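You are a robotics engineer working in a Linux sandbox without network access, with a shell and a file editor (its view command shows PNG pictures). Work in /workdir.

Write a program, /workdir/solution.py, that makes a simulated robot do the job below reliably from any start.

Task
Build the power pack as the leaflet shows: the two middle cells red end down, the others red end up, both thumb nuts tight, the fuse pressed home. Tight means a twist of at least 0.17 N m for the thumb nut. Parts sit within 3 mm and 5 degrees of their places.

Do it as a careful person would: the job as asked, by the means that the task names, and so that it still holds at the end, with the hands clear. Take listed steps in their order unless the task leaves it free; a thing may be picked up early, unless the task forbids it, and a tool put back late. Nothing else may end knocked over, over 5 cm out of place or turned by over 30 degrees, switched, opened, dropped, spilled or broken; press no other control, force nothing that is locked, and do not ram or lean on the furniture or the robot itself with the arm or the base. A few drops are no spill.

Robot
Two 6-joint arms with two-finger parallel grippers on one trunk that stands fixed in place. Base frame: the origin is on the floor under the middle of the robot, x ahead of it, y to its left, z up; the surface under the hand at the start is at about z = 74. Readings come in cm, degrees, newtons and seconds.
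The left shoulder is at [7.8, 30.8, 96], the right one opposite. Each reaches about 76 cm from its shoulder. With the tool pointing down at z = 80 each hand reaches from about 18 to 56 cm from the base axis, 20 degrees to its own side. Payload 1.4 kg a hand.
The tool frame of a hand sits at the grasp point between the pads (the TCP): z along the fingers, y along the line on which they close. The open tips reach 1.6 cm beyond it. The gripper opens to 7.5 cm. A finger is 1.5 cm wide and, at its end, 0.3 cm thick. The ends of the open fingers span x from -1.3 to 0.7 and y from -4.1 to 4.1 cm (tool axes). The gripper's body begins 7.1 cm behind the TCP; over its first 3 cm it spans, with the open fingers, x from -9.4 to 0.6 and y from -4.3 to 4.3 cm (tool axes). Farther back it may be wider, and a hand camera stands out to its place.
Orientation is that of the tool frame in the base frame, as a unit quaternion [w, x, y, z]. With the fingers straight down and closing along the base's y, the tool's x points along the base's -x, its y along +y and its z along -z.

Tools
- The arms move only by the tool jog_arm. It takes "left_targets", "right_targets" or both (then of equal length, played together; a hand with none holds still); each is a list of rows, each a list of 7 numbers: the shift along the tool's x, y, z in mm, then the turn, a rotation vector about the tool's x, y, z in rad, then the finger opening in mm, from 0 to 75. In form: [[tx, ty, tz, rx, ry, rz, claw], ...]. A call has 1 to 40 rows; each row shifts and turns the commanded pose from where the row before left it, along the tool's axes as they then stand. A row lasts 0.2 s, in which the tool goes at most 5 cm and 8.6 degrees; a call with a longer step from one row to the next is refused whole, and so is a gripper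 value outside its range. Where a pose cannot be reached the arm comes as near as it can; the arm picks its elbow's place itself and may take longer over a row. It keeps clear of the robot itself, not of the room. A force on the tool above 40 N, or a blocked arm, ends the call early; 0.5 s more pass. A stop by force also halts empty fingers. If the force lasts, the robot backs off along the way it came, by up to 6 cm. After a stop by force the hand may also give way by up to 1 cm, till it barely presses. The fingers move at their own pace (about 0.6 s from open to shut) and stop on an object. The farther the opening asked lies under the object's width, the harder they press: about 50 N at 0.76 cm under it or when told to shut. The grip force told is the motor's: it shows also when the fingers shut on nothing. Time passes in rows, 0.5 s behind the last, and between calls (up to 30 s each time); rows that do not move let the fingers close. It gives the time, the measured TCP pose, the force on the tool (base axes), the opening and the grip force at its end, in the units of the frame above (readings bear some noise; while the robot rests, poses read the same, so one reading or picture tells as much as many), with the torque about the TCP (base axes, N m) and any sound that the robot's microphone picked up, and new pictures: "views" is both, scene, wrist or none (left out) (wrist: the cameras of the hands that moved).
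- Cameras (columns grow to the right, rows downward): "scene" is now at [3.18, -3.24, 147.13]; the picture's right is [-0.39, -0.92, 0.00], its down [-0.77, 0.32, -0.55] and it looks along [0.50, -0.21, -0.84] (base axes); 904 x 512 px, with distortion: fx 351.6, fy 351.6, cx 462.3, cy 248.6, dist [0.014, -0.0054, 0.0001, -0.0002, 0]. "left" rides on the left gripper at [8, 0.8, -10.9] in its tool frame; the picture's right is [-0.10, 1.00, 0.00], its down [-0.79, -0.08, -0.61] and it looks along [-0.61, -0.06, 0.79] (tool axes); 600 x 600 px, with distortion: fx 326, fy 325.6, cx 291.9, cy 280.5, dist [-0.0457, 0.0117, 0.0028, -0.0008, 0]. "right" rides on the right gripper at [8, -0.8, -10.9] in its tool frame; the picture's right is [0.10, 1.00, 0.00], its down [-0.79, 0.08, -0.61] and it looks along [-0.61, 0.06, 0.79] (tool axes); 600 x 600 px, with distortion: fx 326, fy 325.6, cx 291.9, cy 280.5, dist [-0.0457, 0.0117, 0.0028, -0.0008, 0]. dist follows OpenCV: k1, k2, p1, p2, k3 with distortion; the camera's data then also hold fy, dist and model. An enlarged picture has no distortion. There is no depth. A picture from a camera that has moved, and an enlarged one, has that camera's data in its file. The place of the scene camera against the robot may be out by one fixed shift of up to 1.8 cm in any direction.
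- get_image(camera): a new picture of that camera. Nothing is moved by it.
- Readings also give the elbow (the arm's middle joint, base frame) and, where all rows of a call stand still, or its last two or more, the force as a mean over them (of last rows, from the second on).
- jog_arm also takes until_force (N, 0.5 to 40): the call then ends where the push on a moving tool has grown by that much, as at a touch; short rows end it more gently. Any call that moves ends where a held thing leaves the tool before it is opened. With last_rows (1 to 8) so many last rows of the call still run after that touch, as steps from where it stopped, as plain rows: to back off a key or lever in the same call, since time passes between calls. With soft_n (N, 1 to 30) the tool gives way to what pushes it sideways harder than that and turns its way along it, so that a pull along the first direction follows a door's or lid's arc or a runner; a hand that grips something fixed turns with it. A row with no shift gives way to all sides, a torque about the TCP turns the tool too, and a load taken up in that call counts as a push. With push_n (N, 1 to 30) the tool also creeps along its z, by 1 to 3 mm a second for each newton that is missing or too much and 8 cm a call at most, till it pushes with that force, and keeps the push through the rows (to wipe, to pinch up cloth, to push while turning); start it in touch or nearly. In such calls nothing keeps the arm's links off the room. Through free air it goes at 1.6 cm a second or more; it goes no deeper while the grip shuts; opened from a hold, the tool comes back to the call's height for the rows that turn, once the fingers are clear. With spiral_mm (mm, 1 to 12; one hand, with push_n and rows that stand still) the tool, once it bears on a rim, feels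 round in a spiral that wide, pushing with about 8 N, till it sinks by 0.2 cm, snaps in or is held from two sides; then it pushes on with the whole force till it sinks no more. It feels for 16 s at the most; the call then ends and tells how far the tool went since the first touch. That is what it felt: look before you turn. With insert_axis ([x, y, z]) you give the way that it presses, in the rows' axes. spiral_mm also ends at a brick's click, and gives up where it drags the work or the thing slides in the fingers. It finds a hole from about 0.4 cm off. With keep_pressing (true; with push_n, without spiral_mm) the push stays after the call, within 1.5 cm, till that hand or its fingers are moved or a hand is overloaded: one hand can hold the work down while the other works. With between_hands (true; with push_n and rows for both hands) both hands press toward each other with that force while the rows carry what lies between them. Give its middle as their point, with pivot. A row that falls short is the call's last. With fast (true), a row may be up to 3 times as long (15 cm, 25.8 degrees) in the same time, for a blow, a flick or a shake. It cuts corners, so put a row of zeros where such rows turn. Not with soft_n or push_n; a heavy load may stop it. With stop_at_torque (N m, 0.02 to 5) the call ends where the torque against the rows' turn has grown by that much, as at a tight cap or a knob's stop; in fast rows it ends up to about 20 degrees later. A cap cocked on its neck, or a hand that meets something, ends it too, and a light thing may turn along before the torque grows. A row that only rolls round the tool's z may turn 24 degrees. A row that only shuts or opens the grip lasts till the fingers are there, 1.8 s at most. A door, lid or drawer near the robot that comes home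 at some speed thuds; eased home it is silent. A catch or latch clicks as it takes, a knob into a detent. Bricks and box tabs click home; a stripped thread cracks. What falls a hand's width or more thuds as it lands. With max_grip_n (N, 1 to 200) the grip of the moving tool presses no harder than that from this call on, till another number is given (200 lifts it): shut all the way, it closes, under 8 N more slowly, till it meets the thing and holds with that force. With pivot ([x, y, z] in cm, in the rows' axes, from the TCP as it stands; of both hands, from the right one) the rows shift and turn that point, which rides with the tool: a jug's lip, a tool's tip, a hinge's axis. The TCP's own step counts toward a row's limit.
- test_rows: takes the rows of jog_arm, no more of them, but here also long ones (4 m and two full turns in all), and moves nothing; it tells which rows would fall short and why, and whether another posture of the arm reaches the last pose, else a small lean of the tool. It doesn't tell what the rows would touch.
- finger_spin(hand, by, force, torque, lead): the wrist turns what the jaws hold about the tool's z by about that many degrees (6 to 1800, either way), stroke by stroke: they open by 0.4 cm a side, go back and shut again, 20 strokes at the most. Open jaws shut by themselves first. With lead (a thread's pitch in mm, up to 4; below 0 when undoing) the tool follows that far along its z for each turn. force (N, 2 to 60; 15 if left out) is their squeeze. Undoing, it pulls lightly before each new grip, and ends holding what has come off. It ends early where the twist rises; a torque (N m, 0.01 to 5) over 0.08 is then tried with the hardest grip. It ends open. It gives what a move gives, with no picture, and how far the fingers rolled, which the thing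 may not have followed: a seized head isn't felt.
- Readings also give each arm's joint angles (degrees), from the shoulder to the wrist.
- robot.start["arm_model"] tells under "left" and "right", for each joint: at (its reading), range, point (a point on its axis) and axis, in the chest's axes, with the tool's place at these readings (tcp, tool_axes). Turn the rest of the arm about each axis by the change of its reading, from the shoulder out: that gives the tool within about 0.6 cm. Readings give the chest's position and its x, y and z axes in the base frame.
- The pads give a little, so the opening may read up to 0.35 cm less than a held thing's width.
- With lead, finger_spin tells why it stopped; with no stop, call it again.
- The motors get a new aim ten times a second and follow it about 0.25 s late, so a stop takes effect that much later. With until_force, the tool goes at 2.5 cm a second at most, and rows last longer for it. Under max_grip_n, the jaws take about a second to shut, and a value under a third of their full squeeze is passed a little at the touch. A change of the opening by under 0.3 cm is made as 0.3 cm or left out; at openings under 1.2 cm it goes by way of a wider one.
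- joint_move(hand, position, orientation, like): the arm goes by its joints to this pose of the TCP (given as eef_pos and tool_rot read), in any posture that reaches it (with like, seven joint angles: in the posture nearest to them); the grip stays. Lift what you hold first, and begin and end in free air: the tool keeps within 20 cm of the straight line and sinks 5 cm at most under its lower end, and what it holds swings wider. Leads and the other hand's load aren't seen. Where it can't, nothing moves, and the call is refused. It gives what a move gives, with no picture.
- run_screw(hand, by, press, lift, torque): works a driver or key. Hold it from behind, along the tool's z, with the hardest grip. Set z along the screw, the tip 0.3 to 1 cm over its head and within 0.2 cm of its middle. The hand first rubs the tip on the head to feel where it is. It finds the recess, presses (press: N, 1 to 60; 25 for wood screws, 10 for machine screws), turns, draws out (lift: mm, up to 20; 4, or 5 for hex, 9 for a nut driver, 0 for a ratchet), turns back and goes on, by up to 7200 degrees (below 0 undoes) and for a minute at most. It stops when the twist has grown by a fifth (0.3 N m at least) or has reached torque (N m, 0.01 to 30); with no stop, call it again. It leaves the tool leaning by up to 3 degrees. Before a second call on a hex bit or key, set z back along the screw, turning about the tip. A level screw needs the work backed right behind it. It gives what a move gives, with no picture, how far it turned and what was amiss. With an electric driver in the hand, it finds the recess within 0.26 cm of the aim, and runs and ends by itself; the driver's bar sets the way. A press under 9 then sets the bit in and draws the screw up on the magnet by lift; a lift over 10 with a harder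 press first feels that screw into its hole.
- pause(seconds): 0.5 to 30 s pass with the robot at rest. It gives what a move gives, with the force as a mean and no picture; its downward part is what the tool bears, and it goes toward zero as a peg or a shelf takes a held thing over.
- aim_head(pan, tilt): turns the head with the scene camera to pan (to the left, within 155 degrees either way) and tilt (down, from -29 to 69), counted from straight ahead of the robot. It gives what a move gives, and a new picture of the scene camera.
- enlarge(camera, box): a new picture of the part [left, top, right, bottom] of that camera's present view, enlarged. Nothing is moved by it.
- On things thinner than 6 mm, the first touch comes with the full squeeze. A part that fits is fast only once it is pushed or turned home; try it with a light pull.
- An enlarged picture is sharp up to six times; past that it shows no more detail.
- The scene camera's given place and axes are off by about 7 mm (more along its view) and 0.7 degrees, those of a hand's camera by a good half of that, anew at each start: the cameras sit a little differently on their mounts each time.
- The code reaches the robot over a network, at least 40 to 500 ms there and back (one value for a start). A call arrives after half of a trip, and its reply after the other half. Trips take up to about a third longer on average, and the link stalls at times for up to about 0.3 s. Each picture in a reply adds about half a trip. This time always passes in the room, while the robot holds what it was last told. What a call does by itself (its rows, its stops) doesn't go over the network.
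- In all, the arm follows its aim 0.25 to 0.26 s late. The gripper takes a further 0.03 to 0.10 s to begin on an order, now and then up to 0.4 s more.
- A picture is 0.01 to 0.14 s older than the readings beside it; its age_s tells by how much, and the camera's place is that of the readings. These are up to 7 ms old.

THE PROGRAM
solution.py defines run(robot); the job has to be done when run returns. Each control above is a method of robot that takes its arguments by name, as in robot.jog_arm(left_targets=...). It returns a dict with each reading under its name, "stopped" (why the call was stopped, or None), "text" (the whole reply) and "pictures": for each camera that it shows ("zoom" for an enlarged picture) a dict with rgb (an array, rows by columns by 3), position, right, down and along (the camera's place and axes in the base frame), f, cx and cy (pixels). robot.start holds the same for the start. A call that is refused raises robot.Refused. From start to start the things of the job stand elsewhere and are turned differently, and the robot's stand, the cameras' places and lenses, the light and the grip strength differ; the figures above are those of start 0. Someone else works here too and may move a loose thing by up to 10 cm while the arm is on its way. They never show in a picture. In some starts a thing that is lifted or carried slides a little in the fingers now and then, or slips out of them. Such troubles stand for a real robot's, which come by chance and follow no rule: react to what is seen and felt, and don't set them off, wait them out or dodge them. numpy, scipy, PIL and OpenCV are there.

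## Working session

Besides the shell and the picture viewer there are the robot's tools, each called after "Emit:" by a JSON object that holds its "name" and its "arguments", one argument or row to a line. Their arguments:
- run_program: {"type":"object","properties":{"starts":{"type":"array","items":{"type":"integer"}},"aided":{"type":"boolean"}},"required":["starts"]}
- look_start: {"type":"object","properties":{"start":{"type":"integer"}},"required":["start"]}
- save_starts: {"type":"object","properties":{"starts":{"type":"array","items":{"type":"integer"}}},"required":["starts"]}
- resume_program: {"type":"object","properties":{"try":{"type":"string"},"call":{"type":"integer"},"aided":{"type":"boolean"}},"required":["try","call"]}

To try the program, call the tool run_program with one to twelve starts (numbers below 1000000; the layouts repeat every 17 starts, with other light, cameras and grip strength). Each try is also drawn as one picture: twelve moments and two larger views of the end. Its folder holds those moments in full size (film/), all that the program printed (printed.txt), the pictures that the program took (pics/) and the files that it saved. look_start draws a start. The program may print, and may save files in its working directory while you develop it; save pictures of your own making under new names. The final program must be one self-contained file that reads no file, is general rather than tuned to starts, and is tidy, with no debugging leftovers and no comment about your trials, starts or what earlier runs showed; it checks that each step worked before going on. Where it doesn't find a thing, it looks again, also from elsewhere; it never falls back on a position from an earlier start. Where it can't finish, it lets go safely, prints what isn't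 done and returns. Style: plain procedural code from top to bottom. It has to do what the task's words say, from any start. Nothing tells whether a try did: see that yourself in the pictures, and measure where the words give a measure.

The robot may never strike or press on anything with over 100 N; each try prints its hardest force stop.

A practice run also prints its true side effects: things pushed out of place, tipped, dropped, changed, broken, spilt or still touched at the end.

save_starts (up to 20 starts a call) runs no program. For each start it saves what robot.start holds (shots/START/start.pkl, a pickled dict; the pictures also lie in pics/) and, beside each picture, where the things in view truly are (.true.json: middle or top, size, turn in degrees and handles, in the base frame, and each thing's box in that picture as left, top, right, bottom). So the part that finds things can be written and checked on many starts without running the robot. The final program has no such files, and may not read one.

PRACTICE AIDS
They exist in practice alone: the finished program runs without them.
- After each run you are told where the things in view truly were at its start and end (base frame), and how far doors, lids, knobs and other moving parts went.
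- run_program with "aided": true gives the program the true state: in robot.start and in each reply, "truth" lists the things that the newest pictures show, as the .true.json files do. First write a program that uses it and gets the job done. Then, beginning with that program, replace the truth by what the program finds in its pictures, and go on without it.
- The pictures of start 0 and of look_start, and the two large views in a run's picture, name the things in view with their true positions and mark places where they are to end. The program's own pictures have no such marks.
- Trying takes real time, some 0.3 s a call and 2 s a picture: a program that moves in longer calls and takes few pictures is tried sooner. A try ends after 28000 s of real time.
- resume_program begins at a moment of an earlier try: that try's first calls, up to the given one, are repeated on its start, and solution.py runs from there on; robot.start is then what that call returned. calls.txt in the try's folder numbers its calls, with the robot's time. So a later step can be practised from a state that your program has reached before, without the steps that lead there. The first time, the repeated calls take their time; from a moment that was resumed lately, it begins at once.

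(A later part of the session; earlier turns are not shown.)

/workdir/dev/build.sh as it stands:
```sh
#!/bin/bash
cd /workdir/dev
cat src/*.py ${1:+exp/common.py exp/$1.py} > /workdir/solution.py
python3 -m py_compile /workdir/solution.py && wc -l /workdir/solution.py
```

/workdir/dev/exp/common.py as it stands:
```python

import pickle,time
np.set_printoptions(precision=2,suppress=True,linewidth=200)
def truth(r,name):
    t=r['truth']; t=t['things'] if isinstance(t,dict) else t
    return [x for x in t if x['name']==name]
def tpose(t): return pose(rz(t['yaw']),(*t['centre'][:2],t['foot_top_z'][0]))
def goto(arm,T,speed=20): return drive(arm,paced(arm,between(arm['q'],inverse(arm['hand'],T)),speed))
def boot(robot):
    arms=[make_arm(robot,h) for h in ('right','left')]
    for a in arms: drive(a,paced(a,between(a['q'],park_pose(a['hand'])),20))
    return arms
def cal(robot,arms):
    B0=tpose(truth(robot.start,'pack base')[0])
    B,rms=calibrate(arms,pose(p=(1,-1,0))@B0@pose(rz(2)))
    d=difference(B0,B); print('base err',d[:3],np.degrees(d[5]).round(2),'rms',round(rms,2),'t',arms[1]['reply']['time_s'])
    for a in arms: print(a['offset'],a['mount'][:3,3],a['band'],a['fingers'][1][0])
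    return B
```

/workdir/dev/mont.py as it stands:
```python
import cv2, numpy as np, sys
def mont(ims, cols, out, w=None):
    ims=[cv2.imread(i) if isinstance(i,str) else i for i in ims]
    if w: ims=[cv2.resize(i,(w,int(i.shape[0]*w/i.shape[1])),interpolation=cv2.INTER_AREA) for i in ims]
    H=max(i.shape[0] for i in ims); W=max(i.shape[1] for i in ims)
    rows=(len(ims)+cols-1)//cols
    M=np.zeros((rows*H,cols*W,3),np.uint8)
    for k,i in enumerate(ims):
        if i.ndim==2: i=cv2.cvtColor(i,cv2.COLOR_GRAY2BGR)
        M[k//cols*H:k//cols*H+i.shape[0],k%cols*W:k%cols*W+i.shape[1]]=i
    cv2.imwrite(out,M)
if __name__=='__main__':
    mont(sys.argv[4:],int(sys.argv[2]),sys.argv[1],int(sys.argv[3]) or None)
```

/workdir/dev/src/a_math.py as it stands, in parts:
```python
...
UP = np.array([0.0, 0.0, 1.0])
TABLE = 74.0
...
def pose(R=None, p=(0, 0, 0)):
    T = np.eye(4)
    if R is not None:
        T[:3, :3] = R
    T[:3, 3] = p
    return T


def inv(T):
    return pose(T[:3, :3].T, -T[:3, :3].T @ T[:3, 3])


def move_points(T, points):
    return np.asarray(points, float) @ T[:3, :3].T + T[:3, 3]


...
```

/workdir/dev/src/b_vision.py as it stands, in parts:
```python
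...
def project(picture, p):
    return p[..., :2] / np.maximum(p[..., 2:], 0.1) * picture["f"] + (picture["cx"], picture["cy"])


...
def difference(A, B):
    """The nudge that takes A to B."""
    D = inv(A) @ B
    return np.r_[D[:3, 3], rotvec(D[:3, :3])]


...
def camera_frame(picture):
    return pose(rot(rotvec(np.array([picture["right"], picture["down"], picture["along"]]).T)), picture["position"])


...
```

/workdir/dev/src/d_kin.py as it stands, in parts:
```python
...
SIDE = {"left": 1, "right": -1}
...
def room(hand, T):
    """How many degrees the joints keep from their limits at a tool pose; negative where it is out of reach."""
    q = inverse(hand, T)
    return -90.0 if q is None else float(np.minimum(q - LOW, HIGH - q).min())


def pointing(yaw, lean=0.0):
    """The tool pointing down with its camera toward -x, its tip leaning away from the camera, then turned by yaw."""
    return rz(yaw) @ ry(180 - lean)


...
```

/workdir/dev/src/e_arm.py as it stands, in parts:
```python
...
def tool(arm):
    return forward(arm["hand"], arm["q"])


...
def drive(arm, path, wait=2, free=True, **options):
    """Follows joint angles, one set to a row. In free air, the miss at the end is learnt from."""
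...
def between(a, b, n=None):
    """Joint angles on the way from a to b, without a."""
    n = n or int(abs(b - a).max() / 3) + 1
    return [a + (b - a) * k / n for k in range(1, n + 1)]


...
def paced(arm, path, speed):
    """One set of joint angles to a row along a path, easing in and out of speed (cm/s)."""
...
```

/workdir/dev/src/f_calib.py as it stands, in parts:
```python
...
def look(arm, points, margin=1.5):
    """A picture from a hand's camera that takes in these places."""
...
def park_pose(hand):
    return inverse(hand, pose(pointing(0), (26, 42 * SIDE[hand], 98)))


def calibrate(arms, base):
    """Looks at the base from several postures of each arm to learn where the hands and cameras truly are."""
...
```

View /workdir/runs/003_start0/pics/002_scene.png

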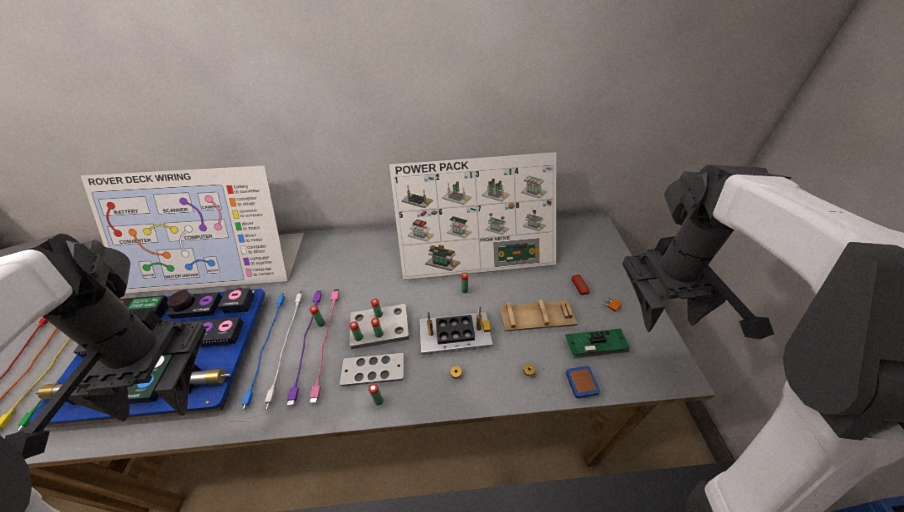

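```bash
cd /workdir/dev; cat > src/g_scene.py <<'E'


# ----------------------------------------------------------------------------- the view from the head

BENCH = np.array([(x, y, TABLE) for x in (16, 45, 74) for y in (-58, 36)] + [(70, 0, TABLE + 24)])


def overview(robot):
    """One sharp picture of the bench, pieced together from enlargements of the head's view."""
    wide = robot.aim_head(pan=-8, tilt=52)["pictures"]["scene"]
    height, width = wide["rgb"].shape[:2]
    uv = project(wide, move_points(inv(camera_frame(wide)), BENCH))
    low, high = np.maximum(uv.min(0), 0), np.minimum(uv.max(0), (width, height))
    zoom, tile = 3, (high - low) / 2
    f, centre = zoom * wide["f"], zoom * (np.array([wide["cx"], wide["cy"]]) - low)
    size = tuple((zoom * (high - low)).astype(int).tolist())
    total, weight = np.zeros(size[::-1] + (3,), np.float32), np.full(size[::-1] + (1,), 1e-6, np.float32)
    for corner in itertools.product((0, 1), repeat=2):
        box = np.r_[low + tile * corner - 6, low + tile * corner + tile + 6].clip(0, (width, height) * 2)
        piece = robot.enlarge(camera="scene", box=box.astype(int).tolist())["pictures"]["zoom"]
        k = f / piece["f"]
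        M = np.array([(k, 0, centre[0] - k * piece["cx"]), (0, k, centre[1] - k * piece["cy"])])
        layers = cv2.warpAffine(np.dstack([piece["rgb"], np.ones(piece["rgb"].shape[:2])]).astype(np.float32), M, size)
        total, weight = total + layers[..., :3], weight + layers[..., 3:]
    return dict(wide, rgb=total / weight, f=f, cx=centre[0], cy=centre[1])
E
cat > exp/e8.py <<'E'
def run(robot):
    arms=boot(robot)
    p=overview(robot); p['rgb']=p['rgb'].round().astype(np.uint8)
    r=robot.get_image(camera='scene')
    pickle.dump(dict(pic=p,wide=r['pictures']['scene'],truth=r['truth']),open('ov.pkl','wb'))
E
sed -i 's/(26, 42 \* SIDE\[hand\], 98)/(22, 45 * SIDE[hand], 100)/' src/f_calib.py
python3 -c "
from lib import *
print(park_pose('right'),park_pose('left'))
for z in (76,80,84,88):
  print(z,[max(r for r in np.arange(30,60,.5) if room('right',pose(pointing(0,l),(6+r,-30,z)))>2) for l in (0,)],[max(r for r in np.arange(30,80,.5) if room('right',pose(pointing(0,l),(6+r,-30,z)))>2) for l in (5,10,20,30,40)])
"; ./build.sh e8
```

```text
[-36.33  -4.01 103.93  80.08  -0.   -36.33] [ 36.33  -4.01 103.93  80.08   0.    36.33]
76 [np.float64(48.5)] [np.float64(50.5), np.float64(52.5), np.float64(57.0), np.float64(61.0), np.float64(65.0)]
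80 [np.float64(48.0)] [np.float64(50.0), np.float64(52.0), np.float64(56.5), np.float64(61.0), np.float64(65.0)]
84 [np.float64(47.0)] [np.float64(49.5), np.float64(51.5), np.float64(55.5), np.float64(60.0), np.float64(64.5)]
88 [np.float64(45.0)] [np.float64(48.0), np.float64(50.0), np.float64(54.5), np.float64(59.0), np.float64(63.5)]
842 /workdir/solution.py
```

Emit:
{"name": "run_program", "arguments": {
  "starts": [0,1],
  "aided": true
}}

```text
start 0: the program ran to its end; ended at 9 s after 8 calls; force stops 0; side effects: none; picture: runs/011_start0/film.png
truly, at the start (base frame, cm): pack base middle [49.3, -1.8, 78.9], turned -88.0 degrees; cell middle [55.1, 30.1, 77.2], turned -114.0 degrees; cell middle [55.4, 16.2, 77.6], turned -85.0 degrees; cell middle [61.6, -5.3, 77.2], turned -59.0 degrees; cell middle [49.6, 20.3, 77.6], turned -85.0 degrees; cell middle [50.0, 15.7, 77.6], turned -85.0 degrees; cell middle [35.2, 14.9, 77.2], turned -122.0 degrees; spacer frame middle [42.1, 16.6, 74.4], turned -90.0 degrees; wide contact cap middle [35.0, -27.5, 74.6], turned -86.0 degrees; narrow contact cap middle [60.2, -35.5, 74.6], turned -81.0 degrees; protection board middle [43.4, -33.5, 75.4], turned -89.0 degrees; thumb nut middle [39.4, -1.3, 74.7], turned -172.0 degrees; thumb nut middle [38.4, -16.9, 74.7], turned 147.0 degrees; fuse middle [53.7, -41.5, 74.4], turned -51.0 degrees; blue plug middle [38.1, 41.5, 74.6], turned -90.0 degrees; white plug middle [37.9, 37.0, 74.6], turned -90.0 degrees
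truly, at the end (base frame, cm): pack base middle [49.3, -1.8, 78.9], turned -88.0 degrees; cell middle [55.1, 30.1, 77.2], turned -114.0 degrees; cell middle [55.4, 16.2, 77.6], turned -85.0 degrees; cell middle [61.6, -5.3, 77.2], turned -59.0 degrees; cell middle [49.6, 20.3, 77.6], turned -85.0 degrees; cell middle [50.0, 15.7, 77.6], turned -85.0 degrees; cell middle [35.2, 14.9, 77.2], turned -122.0 degrees; spacer frame middle [42.1, 16.6, 74.4], turned -90.0 degrees; wide contact cap middle [35.0, -27.5, 74.6], turned -86.0 degrees; narrow contact cap middle [60.2, -35.5, 74.6], turned -81.0 degrees; protection board middle [43.4, -33.5, 75.4], turned -89.0 degrees; thumb nut middle [39.4, -1.3, 74.7], turned -172.0 degrees; thumb nut middle [38.4, -16.9, 74.7], turned 147.0 degrees; fuse middle [53.7, -41.5, 74.4], turned -51.0 degrees; blue plug middle [38.1, 41.5, 74.6], turned -90.0 degrees; white plug middle [37.9, 37.0, 74.6], turned -90.0 degrees

start 1: the program ran to its end; ended at 8 s after 8 calls; force stops 0; side effects: none; picture: runs/011_start1/film.png
truly, at the start (base frame, cm): pack base middle [50.5, -12.4, 78.9], turned -14.0 degrees; cell middle [58.9, 6.3, 77.2], turned 147.0 degrees; cell middle [49.9, 7.0, 77.6], turned -97.0 degrees; cell middle [49.3, 2.5, 77.6], turned -97.0 degrees; cell middle [45.1, 12.3, 77.6], turned -97.0 degrees; cell middle [44.6, 7.7, 77.6], turned -97.0 degrees; cell middle [31.4, -10.9, 77.2], turned -178.0 degrees; spacer frame middle [34.8, 5.8, 74.4], turned -90.0 degrees; wide contact cap middle [36.1, -18.6, 74.6], turned -31.0 degrees; narrow contact cap middle [48.3, -48.5, 74.6], turned -46.0 degrees; protection board middle [58.8, -37.6, 75.8], turned -176.0 degrees; thumb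 nut middle [32.5, -6.1, 74.7], turned -84.0 degrees; thumb nut middle [33.9, -33.0, 74.7], turned -160.0 degrees; fuse middle [37.7, -40.2, 74.4], turned 47.0 degrees; blue plug middle [33.1, 31.5, 74.6], turned -90.0 degrees; white plug middle [32.9, 27.0, 74.6], turned -90.0 degrees
truly, at the end (base frame, cm): pack base middle [50.5, -12.4, 78.9], turned -14.0 degrees; cell middle [58.9, 6.3, 77.2], turned 147.0 degrees; cell middle [49.9, 7.0, 77.6], turned -97.0 degrees; cell middle [49.3, 2.5, 77.6], turned -97.0 degrees; cell middle [45.1, 12.3, 77.6], turned -97.0 degrees; cell middle [44.6, 7.7, 77.6], turned -97.0 degrees; cell middle [31.4, -10.9, 77.2], turned -178.0 degrees; spacer frame middle [34.8, 5.8, 74.4], turned -90.0 degrees; wide contact cap middle [36.1, -18.6, 74.6], turned -31.0 degrees; narrow contact cap middle [48.3, -48.5, 74.6], turned -46.0 degrees; protection board middle [58.8, -37.6, 75.8], turned -176.0 degrees; thumb nut middle [32.5, -6.1, 74.7], turned -84.0 degrees; thumb nut middle [33.9, -33.0, 74.7], turned -160.0 degrees; fuse middle [37.7, -40.2, 74.4], turned 47.0 degrees; blue plug middle [33.1, 31.5, 74.6], turned -90.0 degrees; white plug middle [32.9, 27.0, 74.6], turned -90.0 degrees
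```

```bash
cd /workdir/dev; python3 -c "
from lib import *
d=pickle.load(open('../runs/011_start1/ov.pkl','rb')); print(d['pic']['rgb'].shape, d['truth'].keys() if isinstance(d['truth'],dict) else len(d['truth'])); cv2.imwrite('a.png',d['pic']['rgb'][...,::-1])
t=d['truth']; t=t['things'] if isinstance(t,dict) else t
print(t[0]); print([x for x in t if x['name']=='protection board'],[x for x in t if x['name']=='fuse'])"
```

```text
(864, 1330, 3) 16
{'name': 'pack base', 'centre': [50.5, -12.4, 78.9], 'size': [16.4, 9.0, 9.9], 'yaw': -14.0, 'tilt': 0, 'foot_top_z': [74.0, 83.9]}
[{'name': 'protection board', 'centre': [58.8, -37.6, 75.8], 'size': [13.2, 5.0, 2.9], 'yaw': -176.0, 'tilt': 31, 'foot_top_z': [73.0, 78.7]}] [{'name': 'fuse', 'centre': [37.7, -40.2, 74.4], 'size': [2.9, 0.9, 3.3], 'yaw': 47.0, 'tilt': 90, 'foot_top_z': [74.0, 74.9]}]
```

View /workdir/dev/a.png

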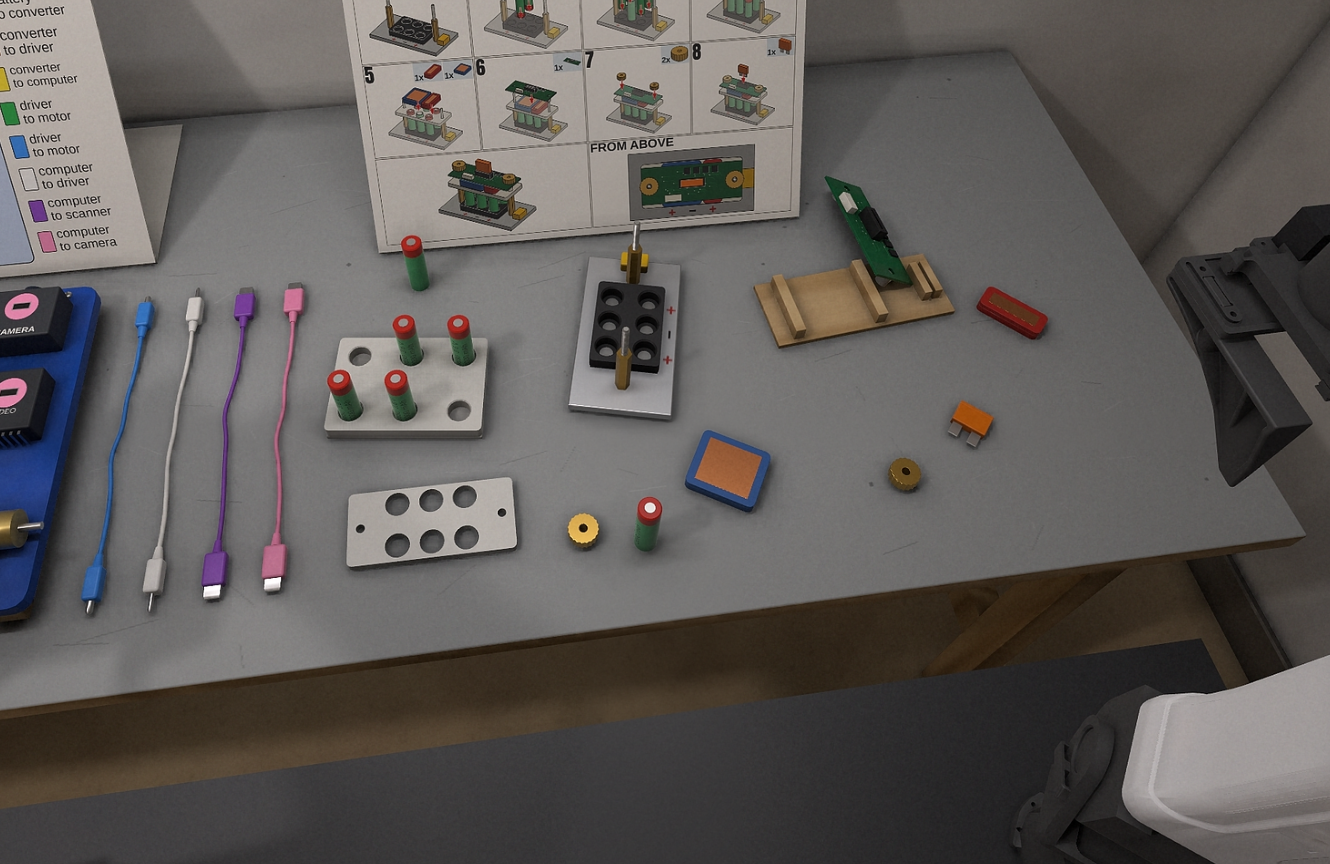

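```bash
cd /workdir/dev; sed -i 's/\[(70, 0, TABLE + 24)\]/[(72, 0, TABLE + 30)]/' src/g_scene.py
cat > exp/e9.py <<'E'
def pack(p): return dict(image=p['image'].round().clip(0,255).astype(np.uint8),**{k:p[k] for k in ('f','cx','cy','frame','gap')})
def run(robot):
    arms=boot(robot)
    p=overview(robot); p['rgb']=p['rgb'].round().astype(np.uint8)
    r=robot.get_image(camera='scene'); th=r['truth']
    B0=tpose(truth(r,'pack base')[0])
    B,rms=calibrate(arms,B0); d=difference(B0,B); print('base err',d[:3],np.degrees(d[5]).round(2),'rms',round(rms,2))
    views=[]
    for arm in arms:
        h=arm['hand']; k=0
        for t in sorted(th,key=lambda t:t['centre'][1]):
            c=np.array(t['centre'])
            if 'plug' in t['name'] or t['name']=='pack base' or (c[1]>2)!=(h=='left'): continue
            if t['name']=='cell' and c[2]>77.4 and k%2: k+=1; continue
            k+=1
            bearing=np.degrees(np.arctan2(c[1]-30*SIDE[h],c[0]-6))
            for turn in ((25,) if t['name'] in('cell','thumb nut') else (-35,35)):
                for lean in (0,10,20,30,40,45):
                    R=pointing(bearing+turn,lean); T=pose(R,np.r_[c[:2],max(t['foot_top_z'][1]+3,82)]-R@(0,0,3))
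                    if room(h,T)>4: break
                else: continue
                up=lambda A:pose(p=(-3,0,max(0,89-A[2,3])))@A
                if arm['q'] is not None and tool(arm)[2,3]<89: goto(arm,up(tool(arm)))
                if room(h,up(T))<0: continue
                goto(arm,up(T)); goto(arm,T)
                pic=look(arm,[c+np.array(s)*t['size'][0]/2 for s in ((1,0,0),(-1,0,0),(0,1,0),(0,-1,0))]+[c+UP*3,c-UP*3],3.0)
                views.append(dict(pic=pack(pic),t=t,hand=h,mount=arm['mount'],width=arm['width'],stopped=arm['reply']['stopped']))
        goto(arm,up(tool(arm))); drive(arm,paced(arm,between(arm['q'],park_pose(h)),20))
    pickle.dump(dict(pic=p,truth=th,views=views,B=B,B0=B0,offs=[a['offset'] for a in arms]),open('ov.pkl','wb'))
E
./build.sh e9
```

```text
866 /workdir/solution.py
```

Emit:
{"name": "run_program", "arguments": {
  "starts": [19,20,21,23,24,26],
  "aided": true
}}

```text
start 19: the program ran to its end; ended at 185 s after 92 calls; force stops 0; side effects: none; picture: runs/012_start19/film.png
truly, at the start (base frame, cm): pack base middle [44.8, -0.3, 78.9], turned 173.0 degrees; cell middle [40.3, 25.6, 77.2], turned -92.0 degrees; cell middle [46.0, 16.1, 77.6], turned -92.0 degrees; cell middle [45.8, 11.5, 77.6], turned -92.0 degrees; cell middle [40.8, 20.9, 77.6], turned -92.0 degrees; cell middle [40.6, 16.3, 77.6], turned -92.0 degrees; cell middle [25.6, -7.3, 77.2], turned 10.0 degrees; spacer frame middle [31.8, 15.4, 74.4], turned -80.0 degrees; wide contact cap middle [52.6, -19.4, 74.6], turned 66.0 degrees; narrow contact cap middle [30.1, -13.8, 74.6], turned -133.0 degrees; protection board middle [39.7, -23.9, 76.0], turned -176.0 degrees; thumb nut middle [29.0, -24.2, 74.7], turned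 -175.0 degrees; thumb nut middle [28.9, 3.9, 74.7], turned -148.0 degrees; fuse middle [23.8, -16.0, 74.4], turned 172.0 degrees; cell holder middle [43.3, 16.2, 74.8], turned -92.0 degrees; pink plug middle [28.1, 28.0, 74.5], turned -90.0 degrees
truly, at the end (base frame, cm): pack base middle [44.8, -0.3, 78.9], turned 173.0 degrees; cell middle [40.3, 25.6, 77.2], turned -92.0 degrees; cell middle [46.0, 16.1, 77.6], turned -92.0 degrees; cell middle [45.8, 11.5, 77.6], turned -92.0 degrees; cell middle [40.8, 20.9, 77.6], turned -92.0 degrees; cell middle [40.6, 16.3, 77.6], turned -92.0 degrees; cell middle [25.6, -7.3, 77.2], turned 10.0 degrees; spacer frame middle [31.8, 15.4, 74.4], turned -80.0 degrees; wide contact cap middle [52.6, -19.4, 74.6], turned 66.0 degrees; narrow contact cap middle [30.1, -13.8, 74.6], turned -133.0 degrees; protection board middle [39.7, -23.9, 76.0], turned -176.0 degrees; thumb nut middle [29.0, -24.2, 74.7], turned -175.0 degrees; thumb nut middle [28.9, 3.9, 74.7], turned -148.0 degrees; fuse middle [23.8, -16.0, 74.4], turned 172.0 degrees; blue plug middle [28.1, 41.5, 74.6], turned -90.0 degrees; white plug middle [27.9, 37.0, 74.6], turned -90.0 degrees
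base err [ 0.52  0.16 -0.01] -0.01 rms 1.17

start 20: the program ran to its end; ended at 230 s after 96 calls; force stops 0; side effects: none; picture: runs/012_start20/film.png
truly, at the start (base frame, cm): pack base middle [44.0, -2.5, 78.9], turned -5.0 degrees; cell middle [54.5, 18.2, 77.2], turned 142.0 degrees; cell middle [42.7, 13.7, 77.6], turned -66.0 degrees; cell middle [44.6, 9.5, 77.6], turned -66.0 degrees; cell middle [35.9, 15.7, 77.6], turned -66.0 degrees; cell middle [37.8, 11.5, 77.6], turned -66.0 degrees; cell middle [26.3, -17.1, 77.2], turned 178.0 degrees; spacer frame middle [27.0, 12.4, 74.4], turned -101.0 degrees; wide contact cap middle [33.1, -35.3, 74.6], turned 83.0 degrees; narrow contact cap middle [29.8, -21.2, 74.6], turned 84.0 degrees; protection board middle [48.3, -26.8, 75.8], turned 157.0 degrees; thumb nut middle [29.2, -9.3, 74.7], turned -67.0 degrees; thumb nut middle [24.2, -28.0, 74.7], turned -51.0 degrees; fuse middle [43.0, -16.3, 74.4], turned -83.0 degrees; blue plug middle [28.1, 36.5, 74.6], turned -90.0 degrees; white plug middle [27.9, 32.0, 74.6], turned -90.0 degrees
truly, at the end (base frame, cm): pack base middle [44.0, -2.5, 78.9], turned -5.0 degrees; cell middle [54.5, 18.2, 77.2], turned 142.0 degrees; cell middle [42.7, 13.7, 77.6], turned -66.0 degrees; cell middle [44.6, 9.5, 77.6], turned -66.0 degrees; cell middle [35.9, 15.7, 77.6], turned -66.0 degrees; cell middle [37.8, 11.5, 77.6], turned -66.0 degrees; cell middle [26.3, -17.1, 77.2], turned 178.0 degrees; spacer frame middle [27.0, 12.4, 74.4], turned -101.0 degrees; wide contact cap middle [33.1, -35.3, 74.6], turned 83.0 degrees; narrow contact cap middle [29.8, -21.2, 74.6], turned 84.0 degrees; protection board middle [48.3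, -26.8, 75.8], turned 157.0 degrees; thumb nut middle [29.2, -9.3, 74.7], turned -67.0 degrees; thumb nut middle [24.2, -28.0, 74.7], turned -51.0 degrees; fuse middle [43.0, -16.3, 74.4], turned -83.0 degrees; blue plug middle [28.1, 36.5, 74.6], turned -90.0 degrees; white plug middle [27.9, 32.0, 74.6], turned -90.0 degrees
base err [ 0.6   0.56 -0.02] 1.14 rms 1.13

start 21: the program ran to its end; ended at 203 s after 92 calls; force stops 0; side effects: none; picture: runs/012_start21/film.png
truly, at the start (base frame, cm): pack base middle [54.2, -0.5, 78.9], turned 159.0 degrees; cell middle [59.2, 24.6, 77.2], turned 85.0 degrees; cell middle [55.2, 14.8, 77.6], turned -90.0 degrees; cell middle [55.2, 10.2, 77.6], turned -90.0 degrees; cell middle [49.8, 19.4, 77.6], turned -90.0 degrees; cell middle [49.8, 14.8, 77.6], turned -90.0 degrees; cell middle [34.2, -8.1, 77.2], turned -114.0 degrees; spacer frame middle [38.2, 17.4, 74.4], turned -108.0 degrees; wide contact cap middle [52.3, -40.0, 74.6], turned 2.0 degrees; narrow contact cap middle [34.3, -15.1, 74.6], turned -119.0 degrees; protection board middle [55.0, -17.2, 76.2], turned 160.0 degrees; thumb nut middle [38.6, 5.9, 74.7], turned -77.0 degrees; thumb nut middle [41.4, -5.9, 74.7], turned -128.0 degrees; fuse middle [41.1, -30.7, 74.4], turned -139.0 degrees; blue plug middle [38.1, 41.5, 74.6], turned -90.0 degrees; white plug middle [37.9, 37.0, 74.6], turned -90.0 degrees
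truly, at the end (base frame, cm): pack base middle [54.2, -0.5, 78.9], turned 159.0 degrees; cell middle [59.2, 24.6, 77.2], turned 85.0 degrees; cell middle [55.2, 14.8, 77.6], turned -90.0 degrees; cell middle [55.2, 10.2, 77.6], turned -90.0 degrees; cell middle [49.8, 19.4, 77.6], turned -90.0 degrees; cell middle [49.8, 14.8, 77.6], turned -90.0 degrees; cell middle [34.2, -8.1, 77.2], turned -114.0 degrees; spacer frame middle [38.2, 17.4, 74.4], turned -108.0 degrees; wide contact cap middle [52.3, -40.0, 74.6], turned 2.0 degrees; narrow contact cap middle [34.3, -15.1, 74.6], turned -119.0 degrees; protection board middle [55.0, -17.2, 76.2], turned 160.0 degrees; thumb nut middle [38.6, 5.9, 74.7], turned -77.0 degrees; thumb nut middle [41.4, -5.9, 74.7], turned -128.0 degrees; fuse middle [41.1, -30.7, 74.4], turned -139.0 degrees; blue plug middle [38.1, 41.5, 74.6], turned -90.0 degrees; white plug middle [37.9, 37.0, 74.6], turned -90.0 degrees
base err [ 0.32 -1.46  0.  ] 1.9 rms 0.96

start 23: the program ran to its end; ended at 216 s after 100 calls; force stops 0; side effects: none; picture: runs/012_start23/film.png
truly, at the start (base frame, cm): pack base middle [50.5, -1.5, 78.9], turned -90.0 degrees; cell middle [59.9, 24.3, 77.2], turned 49.0 degrees; cell middle [54.9, 16.7, 77.6], turned -90.0 degrees; cell middle [59.3, -2.8, 77.2], turned 88.0 degrees; cell middle [47.3, 24.8, 77.2], turned -94.0 degrees; cell middle [49.5, 16.7, 77.6], turned -90.0 degrees; cell middle [34.6, -8.1, 77.2], turned -60.0 degrees; spacer frame middle [37.7, 16.3, 74.4], turned -115.0 degrees; wide contact cap middle [61.3, -9.6, 74.6], turned 108.0 degrees; narrow contact cap middle [35.8, -21.8, 74.6], turned 117.0 degrees; protection board middle [51.5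, -19.0, 76.2], turned -97.0 degrees; thumb nut middle [35.7, 1.8, 74.7], turned 167.0 degrees; thumb nut middle [40.4, 1.4, 74.7], turned -76.0 degrees; fuse middle [42.7, -21.9, 74.4], turned -153.0 degrees; blue plug middle [38.1, 41.5, 74.6], turned -90.0 degrees; white plug middle [37.9, 37.0, 74.6], turned -90.0 degrees
truly, at the end (base frame, cm): pack base middle [50.5, -1.5, 78.9], turned -90.0 degrees; cell middle [59.9, 24.3, 77.2], turned 49.0 degrees; cell middle [54.9, 16.7, 77.6], turned -90.0 degrees; cell middle [59.3, -2.8, 77.2], turned 88.0 degrees; cell middle [47.3, 24.8, 77.2], turned -94.0 degrees; cell middle [49.5, 16.7, 77.6], turned -90.0 degrees; cell middle [34.6, -8.1, 77.2], turned -60.0 degrees; spacer frame middle [37.7, 16.3, 74.4], turned -115.0 degrees; wide contact cap middle [61.3, -9.6, 74.6], turned 108.0 degrees; narrow contact cap middle [35.8, -21.8, 74.6], turned 117.0 degrees; protection board middle [51.5, -19.0, 76.2], turned -97.0 degrees; thumb nut middle [35.7, 1.8, 74.7], turned 167.0 degrees; thumb nut middle [40.4, 1.4, 74.7], turned -76.0 degrees; fuse middle [42.7, -21.9, 74.4], turned -153.0 degrees; blue plug middle [38.1, 41.5, 74.6], turned -90.0 degrees; white plug middle [37.9, 37.0, 74.6], turned -90.0 degrees
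base err [-0.14 -0.33 -0.02] 0.43 rms 1.01

start 24: the program ran to its end; ended at 205 s after 100 calls; force stops 0; side effects: none; picture: runs/012_start24/film.png
truly, at the start (base frame, cm): pack base middle [49.7, -0.4, 78.9], turned -82.0 degrees; cell middle [62.8, 22.2, 77.2], turned -151.0 degrees; cell middle [56.6, 17.2, 77.6], turned -86.0 degrees; cell middle [60.2, 6.7, 77.2], turned -150.0 degrees; cell middle [50.9, 21.4, 77.6], turned -86.0 degrees; cell middle [51.2, 16.8, 77.6], turned -86.0 degrees; cell middle [40.1, 0.2, 77.2], turned -159.0 degrees; spacer frame middle [41.0, 17.1, 74.4], turned -87.0 degrees; wide contact cap middle [39.7, -23.7, 74.6], turned -51.0 degrees; narrow contact cap middle [33.8, 10.0, 74.6], turned -9.0 degrees; protection board middle [58.7, -32.3, 75.4], turned -124.0 degrees; thumb nut middle [35.8, -10.3, 74.7], turned 106.0 degrees; thumb nut middle [36.6, -4.4, 74.7], turned -88.0 degrees; fuse middle [39.3, -15.6, 74.4], turned -76.0 degrees; blue plug middle [38.1, 41.5, 74.6], turned -90.0 degrees; white plug middle [37.9, 37.0, 74.6], turned -90.0 degrees
truly, at the end (base frame, cm): pack base middle [49.7, -0.4, 78.9], turned -82.0 degrees; cell middle [62.8, 22.2, 77.2], turned -151.0 degrees; cell middle [56.6, 17.2, 77.6], turned -86.0 degrees; cell middle [60.2, 6.7, 77.2], turned -150.0 degrees; cell middle [50.9, 21.4, 77.6], turned -86.0 degrees; cell middle [51.2, 16.8, 77.6], turned -86.0 degrees; cell middle [40.1, 0.2, 77.2], turned -159.0 degrees; spacer frame middle [41.0, 17.1, 74.4], turned -87.0 degrees; wide contact cap middle [39.7, -23.7, 74.6], turned -51.0 degrees; narrow contact cap middle [33.8, 10.0, 74.6], turned -9.0 degrees; protection board middle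 [58.7, -32.3, 75.4], turned -124.0 degrees; thumb nut middle [35.8, -10.3, 74.7], turned 106.0 degrees; thumb nut middle [36.6, -4.4, 74.7], turned -88.0 degrees; fuse middle [39.3, -15.6, 74.4], turned -76.0 degrees; blue plug middle [38.1, 41.5, 74.6], turned -90.0 degrees; white plug middle [37.9, 37.0, 74.6], turned -90.0 degrees
base err [-0.43  0.07 -0.01] 0.59 rms 0.93

start 26: the program ran to its end; ended at 197 s after 92 calls; force stops 0; side effects: none; picture: runs/012_start26/film.png
truly, at the start (base frame, cm): pack base middle [36.7, -3.4, 78.9], turned -87.0 degrees; cell middle [38.5, 26.1, 77.2], turned 122.0 degrees; cell middle [44.0, 13.4, 77.6], turned -102.0 degrees; cell middle [43.1, 8.9, 77.6], turned -102.0 degrees; cell middle [39.7, 19.0, 77.6], turned -102.0 degrees; cell middle [38.7, 14.5, 77.6], turned -102.0 degrees; cell middle [25.5, -0.2, 77.2], turned 32.0 degrees; spacer frame middle [23.7, 17.6, 74.4], turned -92.0 degrees; wide contact cap middle [47.0, -7.0, 74.6], turned 167.0 degrees; narrow contact cap middle [29.0, -15.9, 74.6], turned 83.0 degrees; protection board middle [35.0, -40.3, 75.4], turned -60.0 degrees; thumb nut middle [20.6, 3.2, 74.7], turned -110.0 degrees; thumb nut middle [30.3, -27.0, 74.7], turned 180.0 degrees; fuse middle [47.7, -25.0, 74.4], turned -97.0 degrees; board rest middle [37.2, -22.2, 75.0], turned -90.0 degrees; blue plug middle [23.1, 41.5, 74.6], turned -90.0 degrees
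truly, at the end (base frame, cm): pack base middle [36.7, -3.4, 78.9], turned -87.0 degrees; cell middle [38.5, 26.1, 77.2], turned 122.0 degrees; cell middle [44.0, 13.4, 77.6], turned -102.0 degrees; cell middle [43.1, 8.9, 77.6], turned -102.0 degrees; cell middle [39.7, 19.0, 77.6], turned -102.0 degrees; cell middle [38.7, 14.5, 77.6], turned -102.0 degrees; cell middle [25.5, -0.2, 77.2], turned 32.0 degrees; spacer frame middle [23.7, 17.6, 74.4], turned -92.0 degrees; wide contact cap middle [47.0, -7.0, 74.6], turned 167.0 degrees; narrow contact cap middle [29.0, -15.9, 74.6], turned 83.0 degrees; protection board middle [35.0, -40.3, 75.4], turned -60.0 degrees; thumb nut middle [20.6, 3.2, 74.7], turned -110.0 degrees; thumb nut middle [30.3, -27.0, 74.7], turned 180.0 degrees; fuse middle [47.7, -25.0, 74.4], turned -97.0 degrees; blue plug middle [23.1, 41.5, 74.6], turned -90.0 degrees; white plug middle [22.9, 37.0, 74.6], turned -90.0 degrees
base err [ 0.48 -0.15 -0.02] -0.35 rms 1.15
```

```bash
cd /workdir/dev; python3 -c "
from lib import *
V=[]
for f in sorted(glob.glob('../runs/012_*/ov.pkl')): V+=pickle.load(open(f,'rb'))['views']
print(len(V))
g=lambda v:(255*(v['pic']['image'][...,::-1]/255)**.8).astype(np.uint8)
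mont([g(v) for v in V if v['t']['name']=='protection board'],4,'a.png',480)
"
```

```text
95
```

View /workdir/dev/a.png

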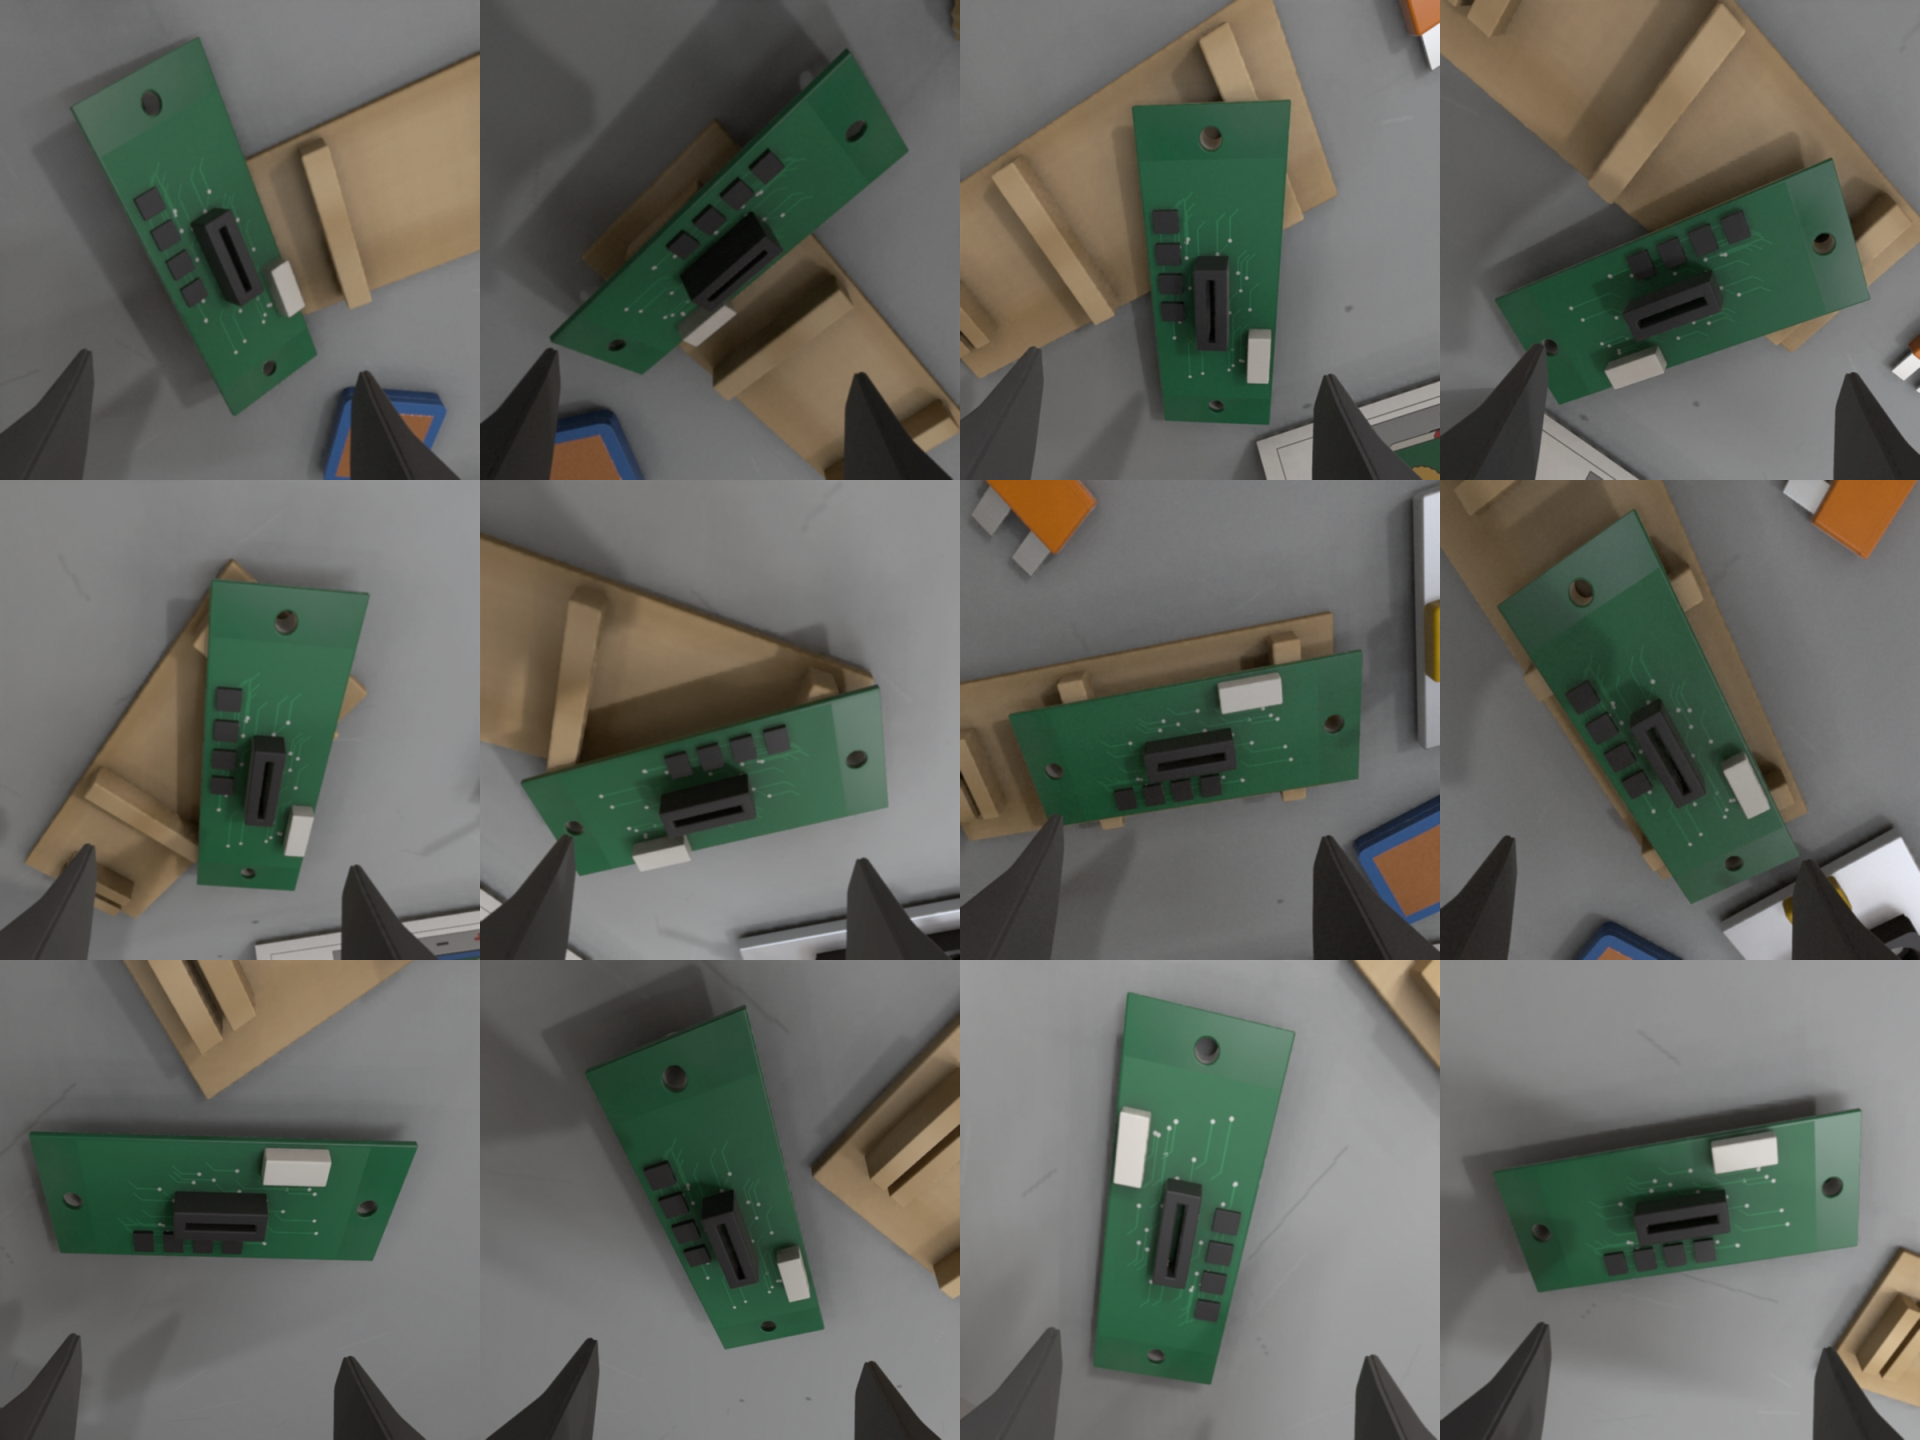

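```bash
cd /workdir/dev; python3 -c "
from lib import *
V=[]
for f in sorted(glob.glob('../runs/012_*/ov.pkl')): V+=pickle.load(open(f,'rb'))['views']
g=lambda v:(255*(v['pic']['image'][...,::-1]/255)**.8).astype(np.uint8)
L=[]
for n in ('cell','spacer frame','wide contact cap','narrow contact cap','thumb nut','fuse'):
  X=[g(v) for v in V if v['t']['name']==n]; L+=[X[i] for i in np.linspace(0,len(X)-1,4).astype(int)]
mont(L,6,'a.png',330)
"
```

```text
(no output)
```

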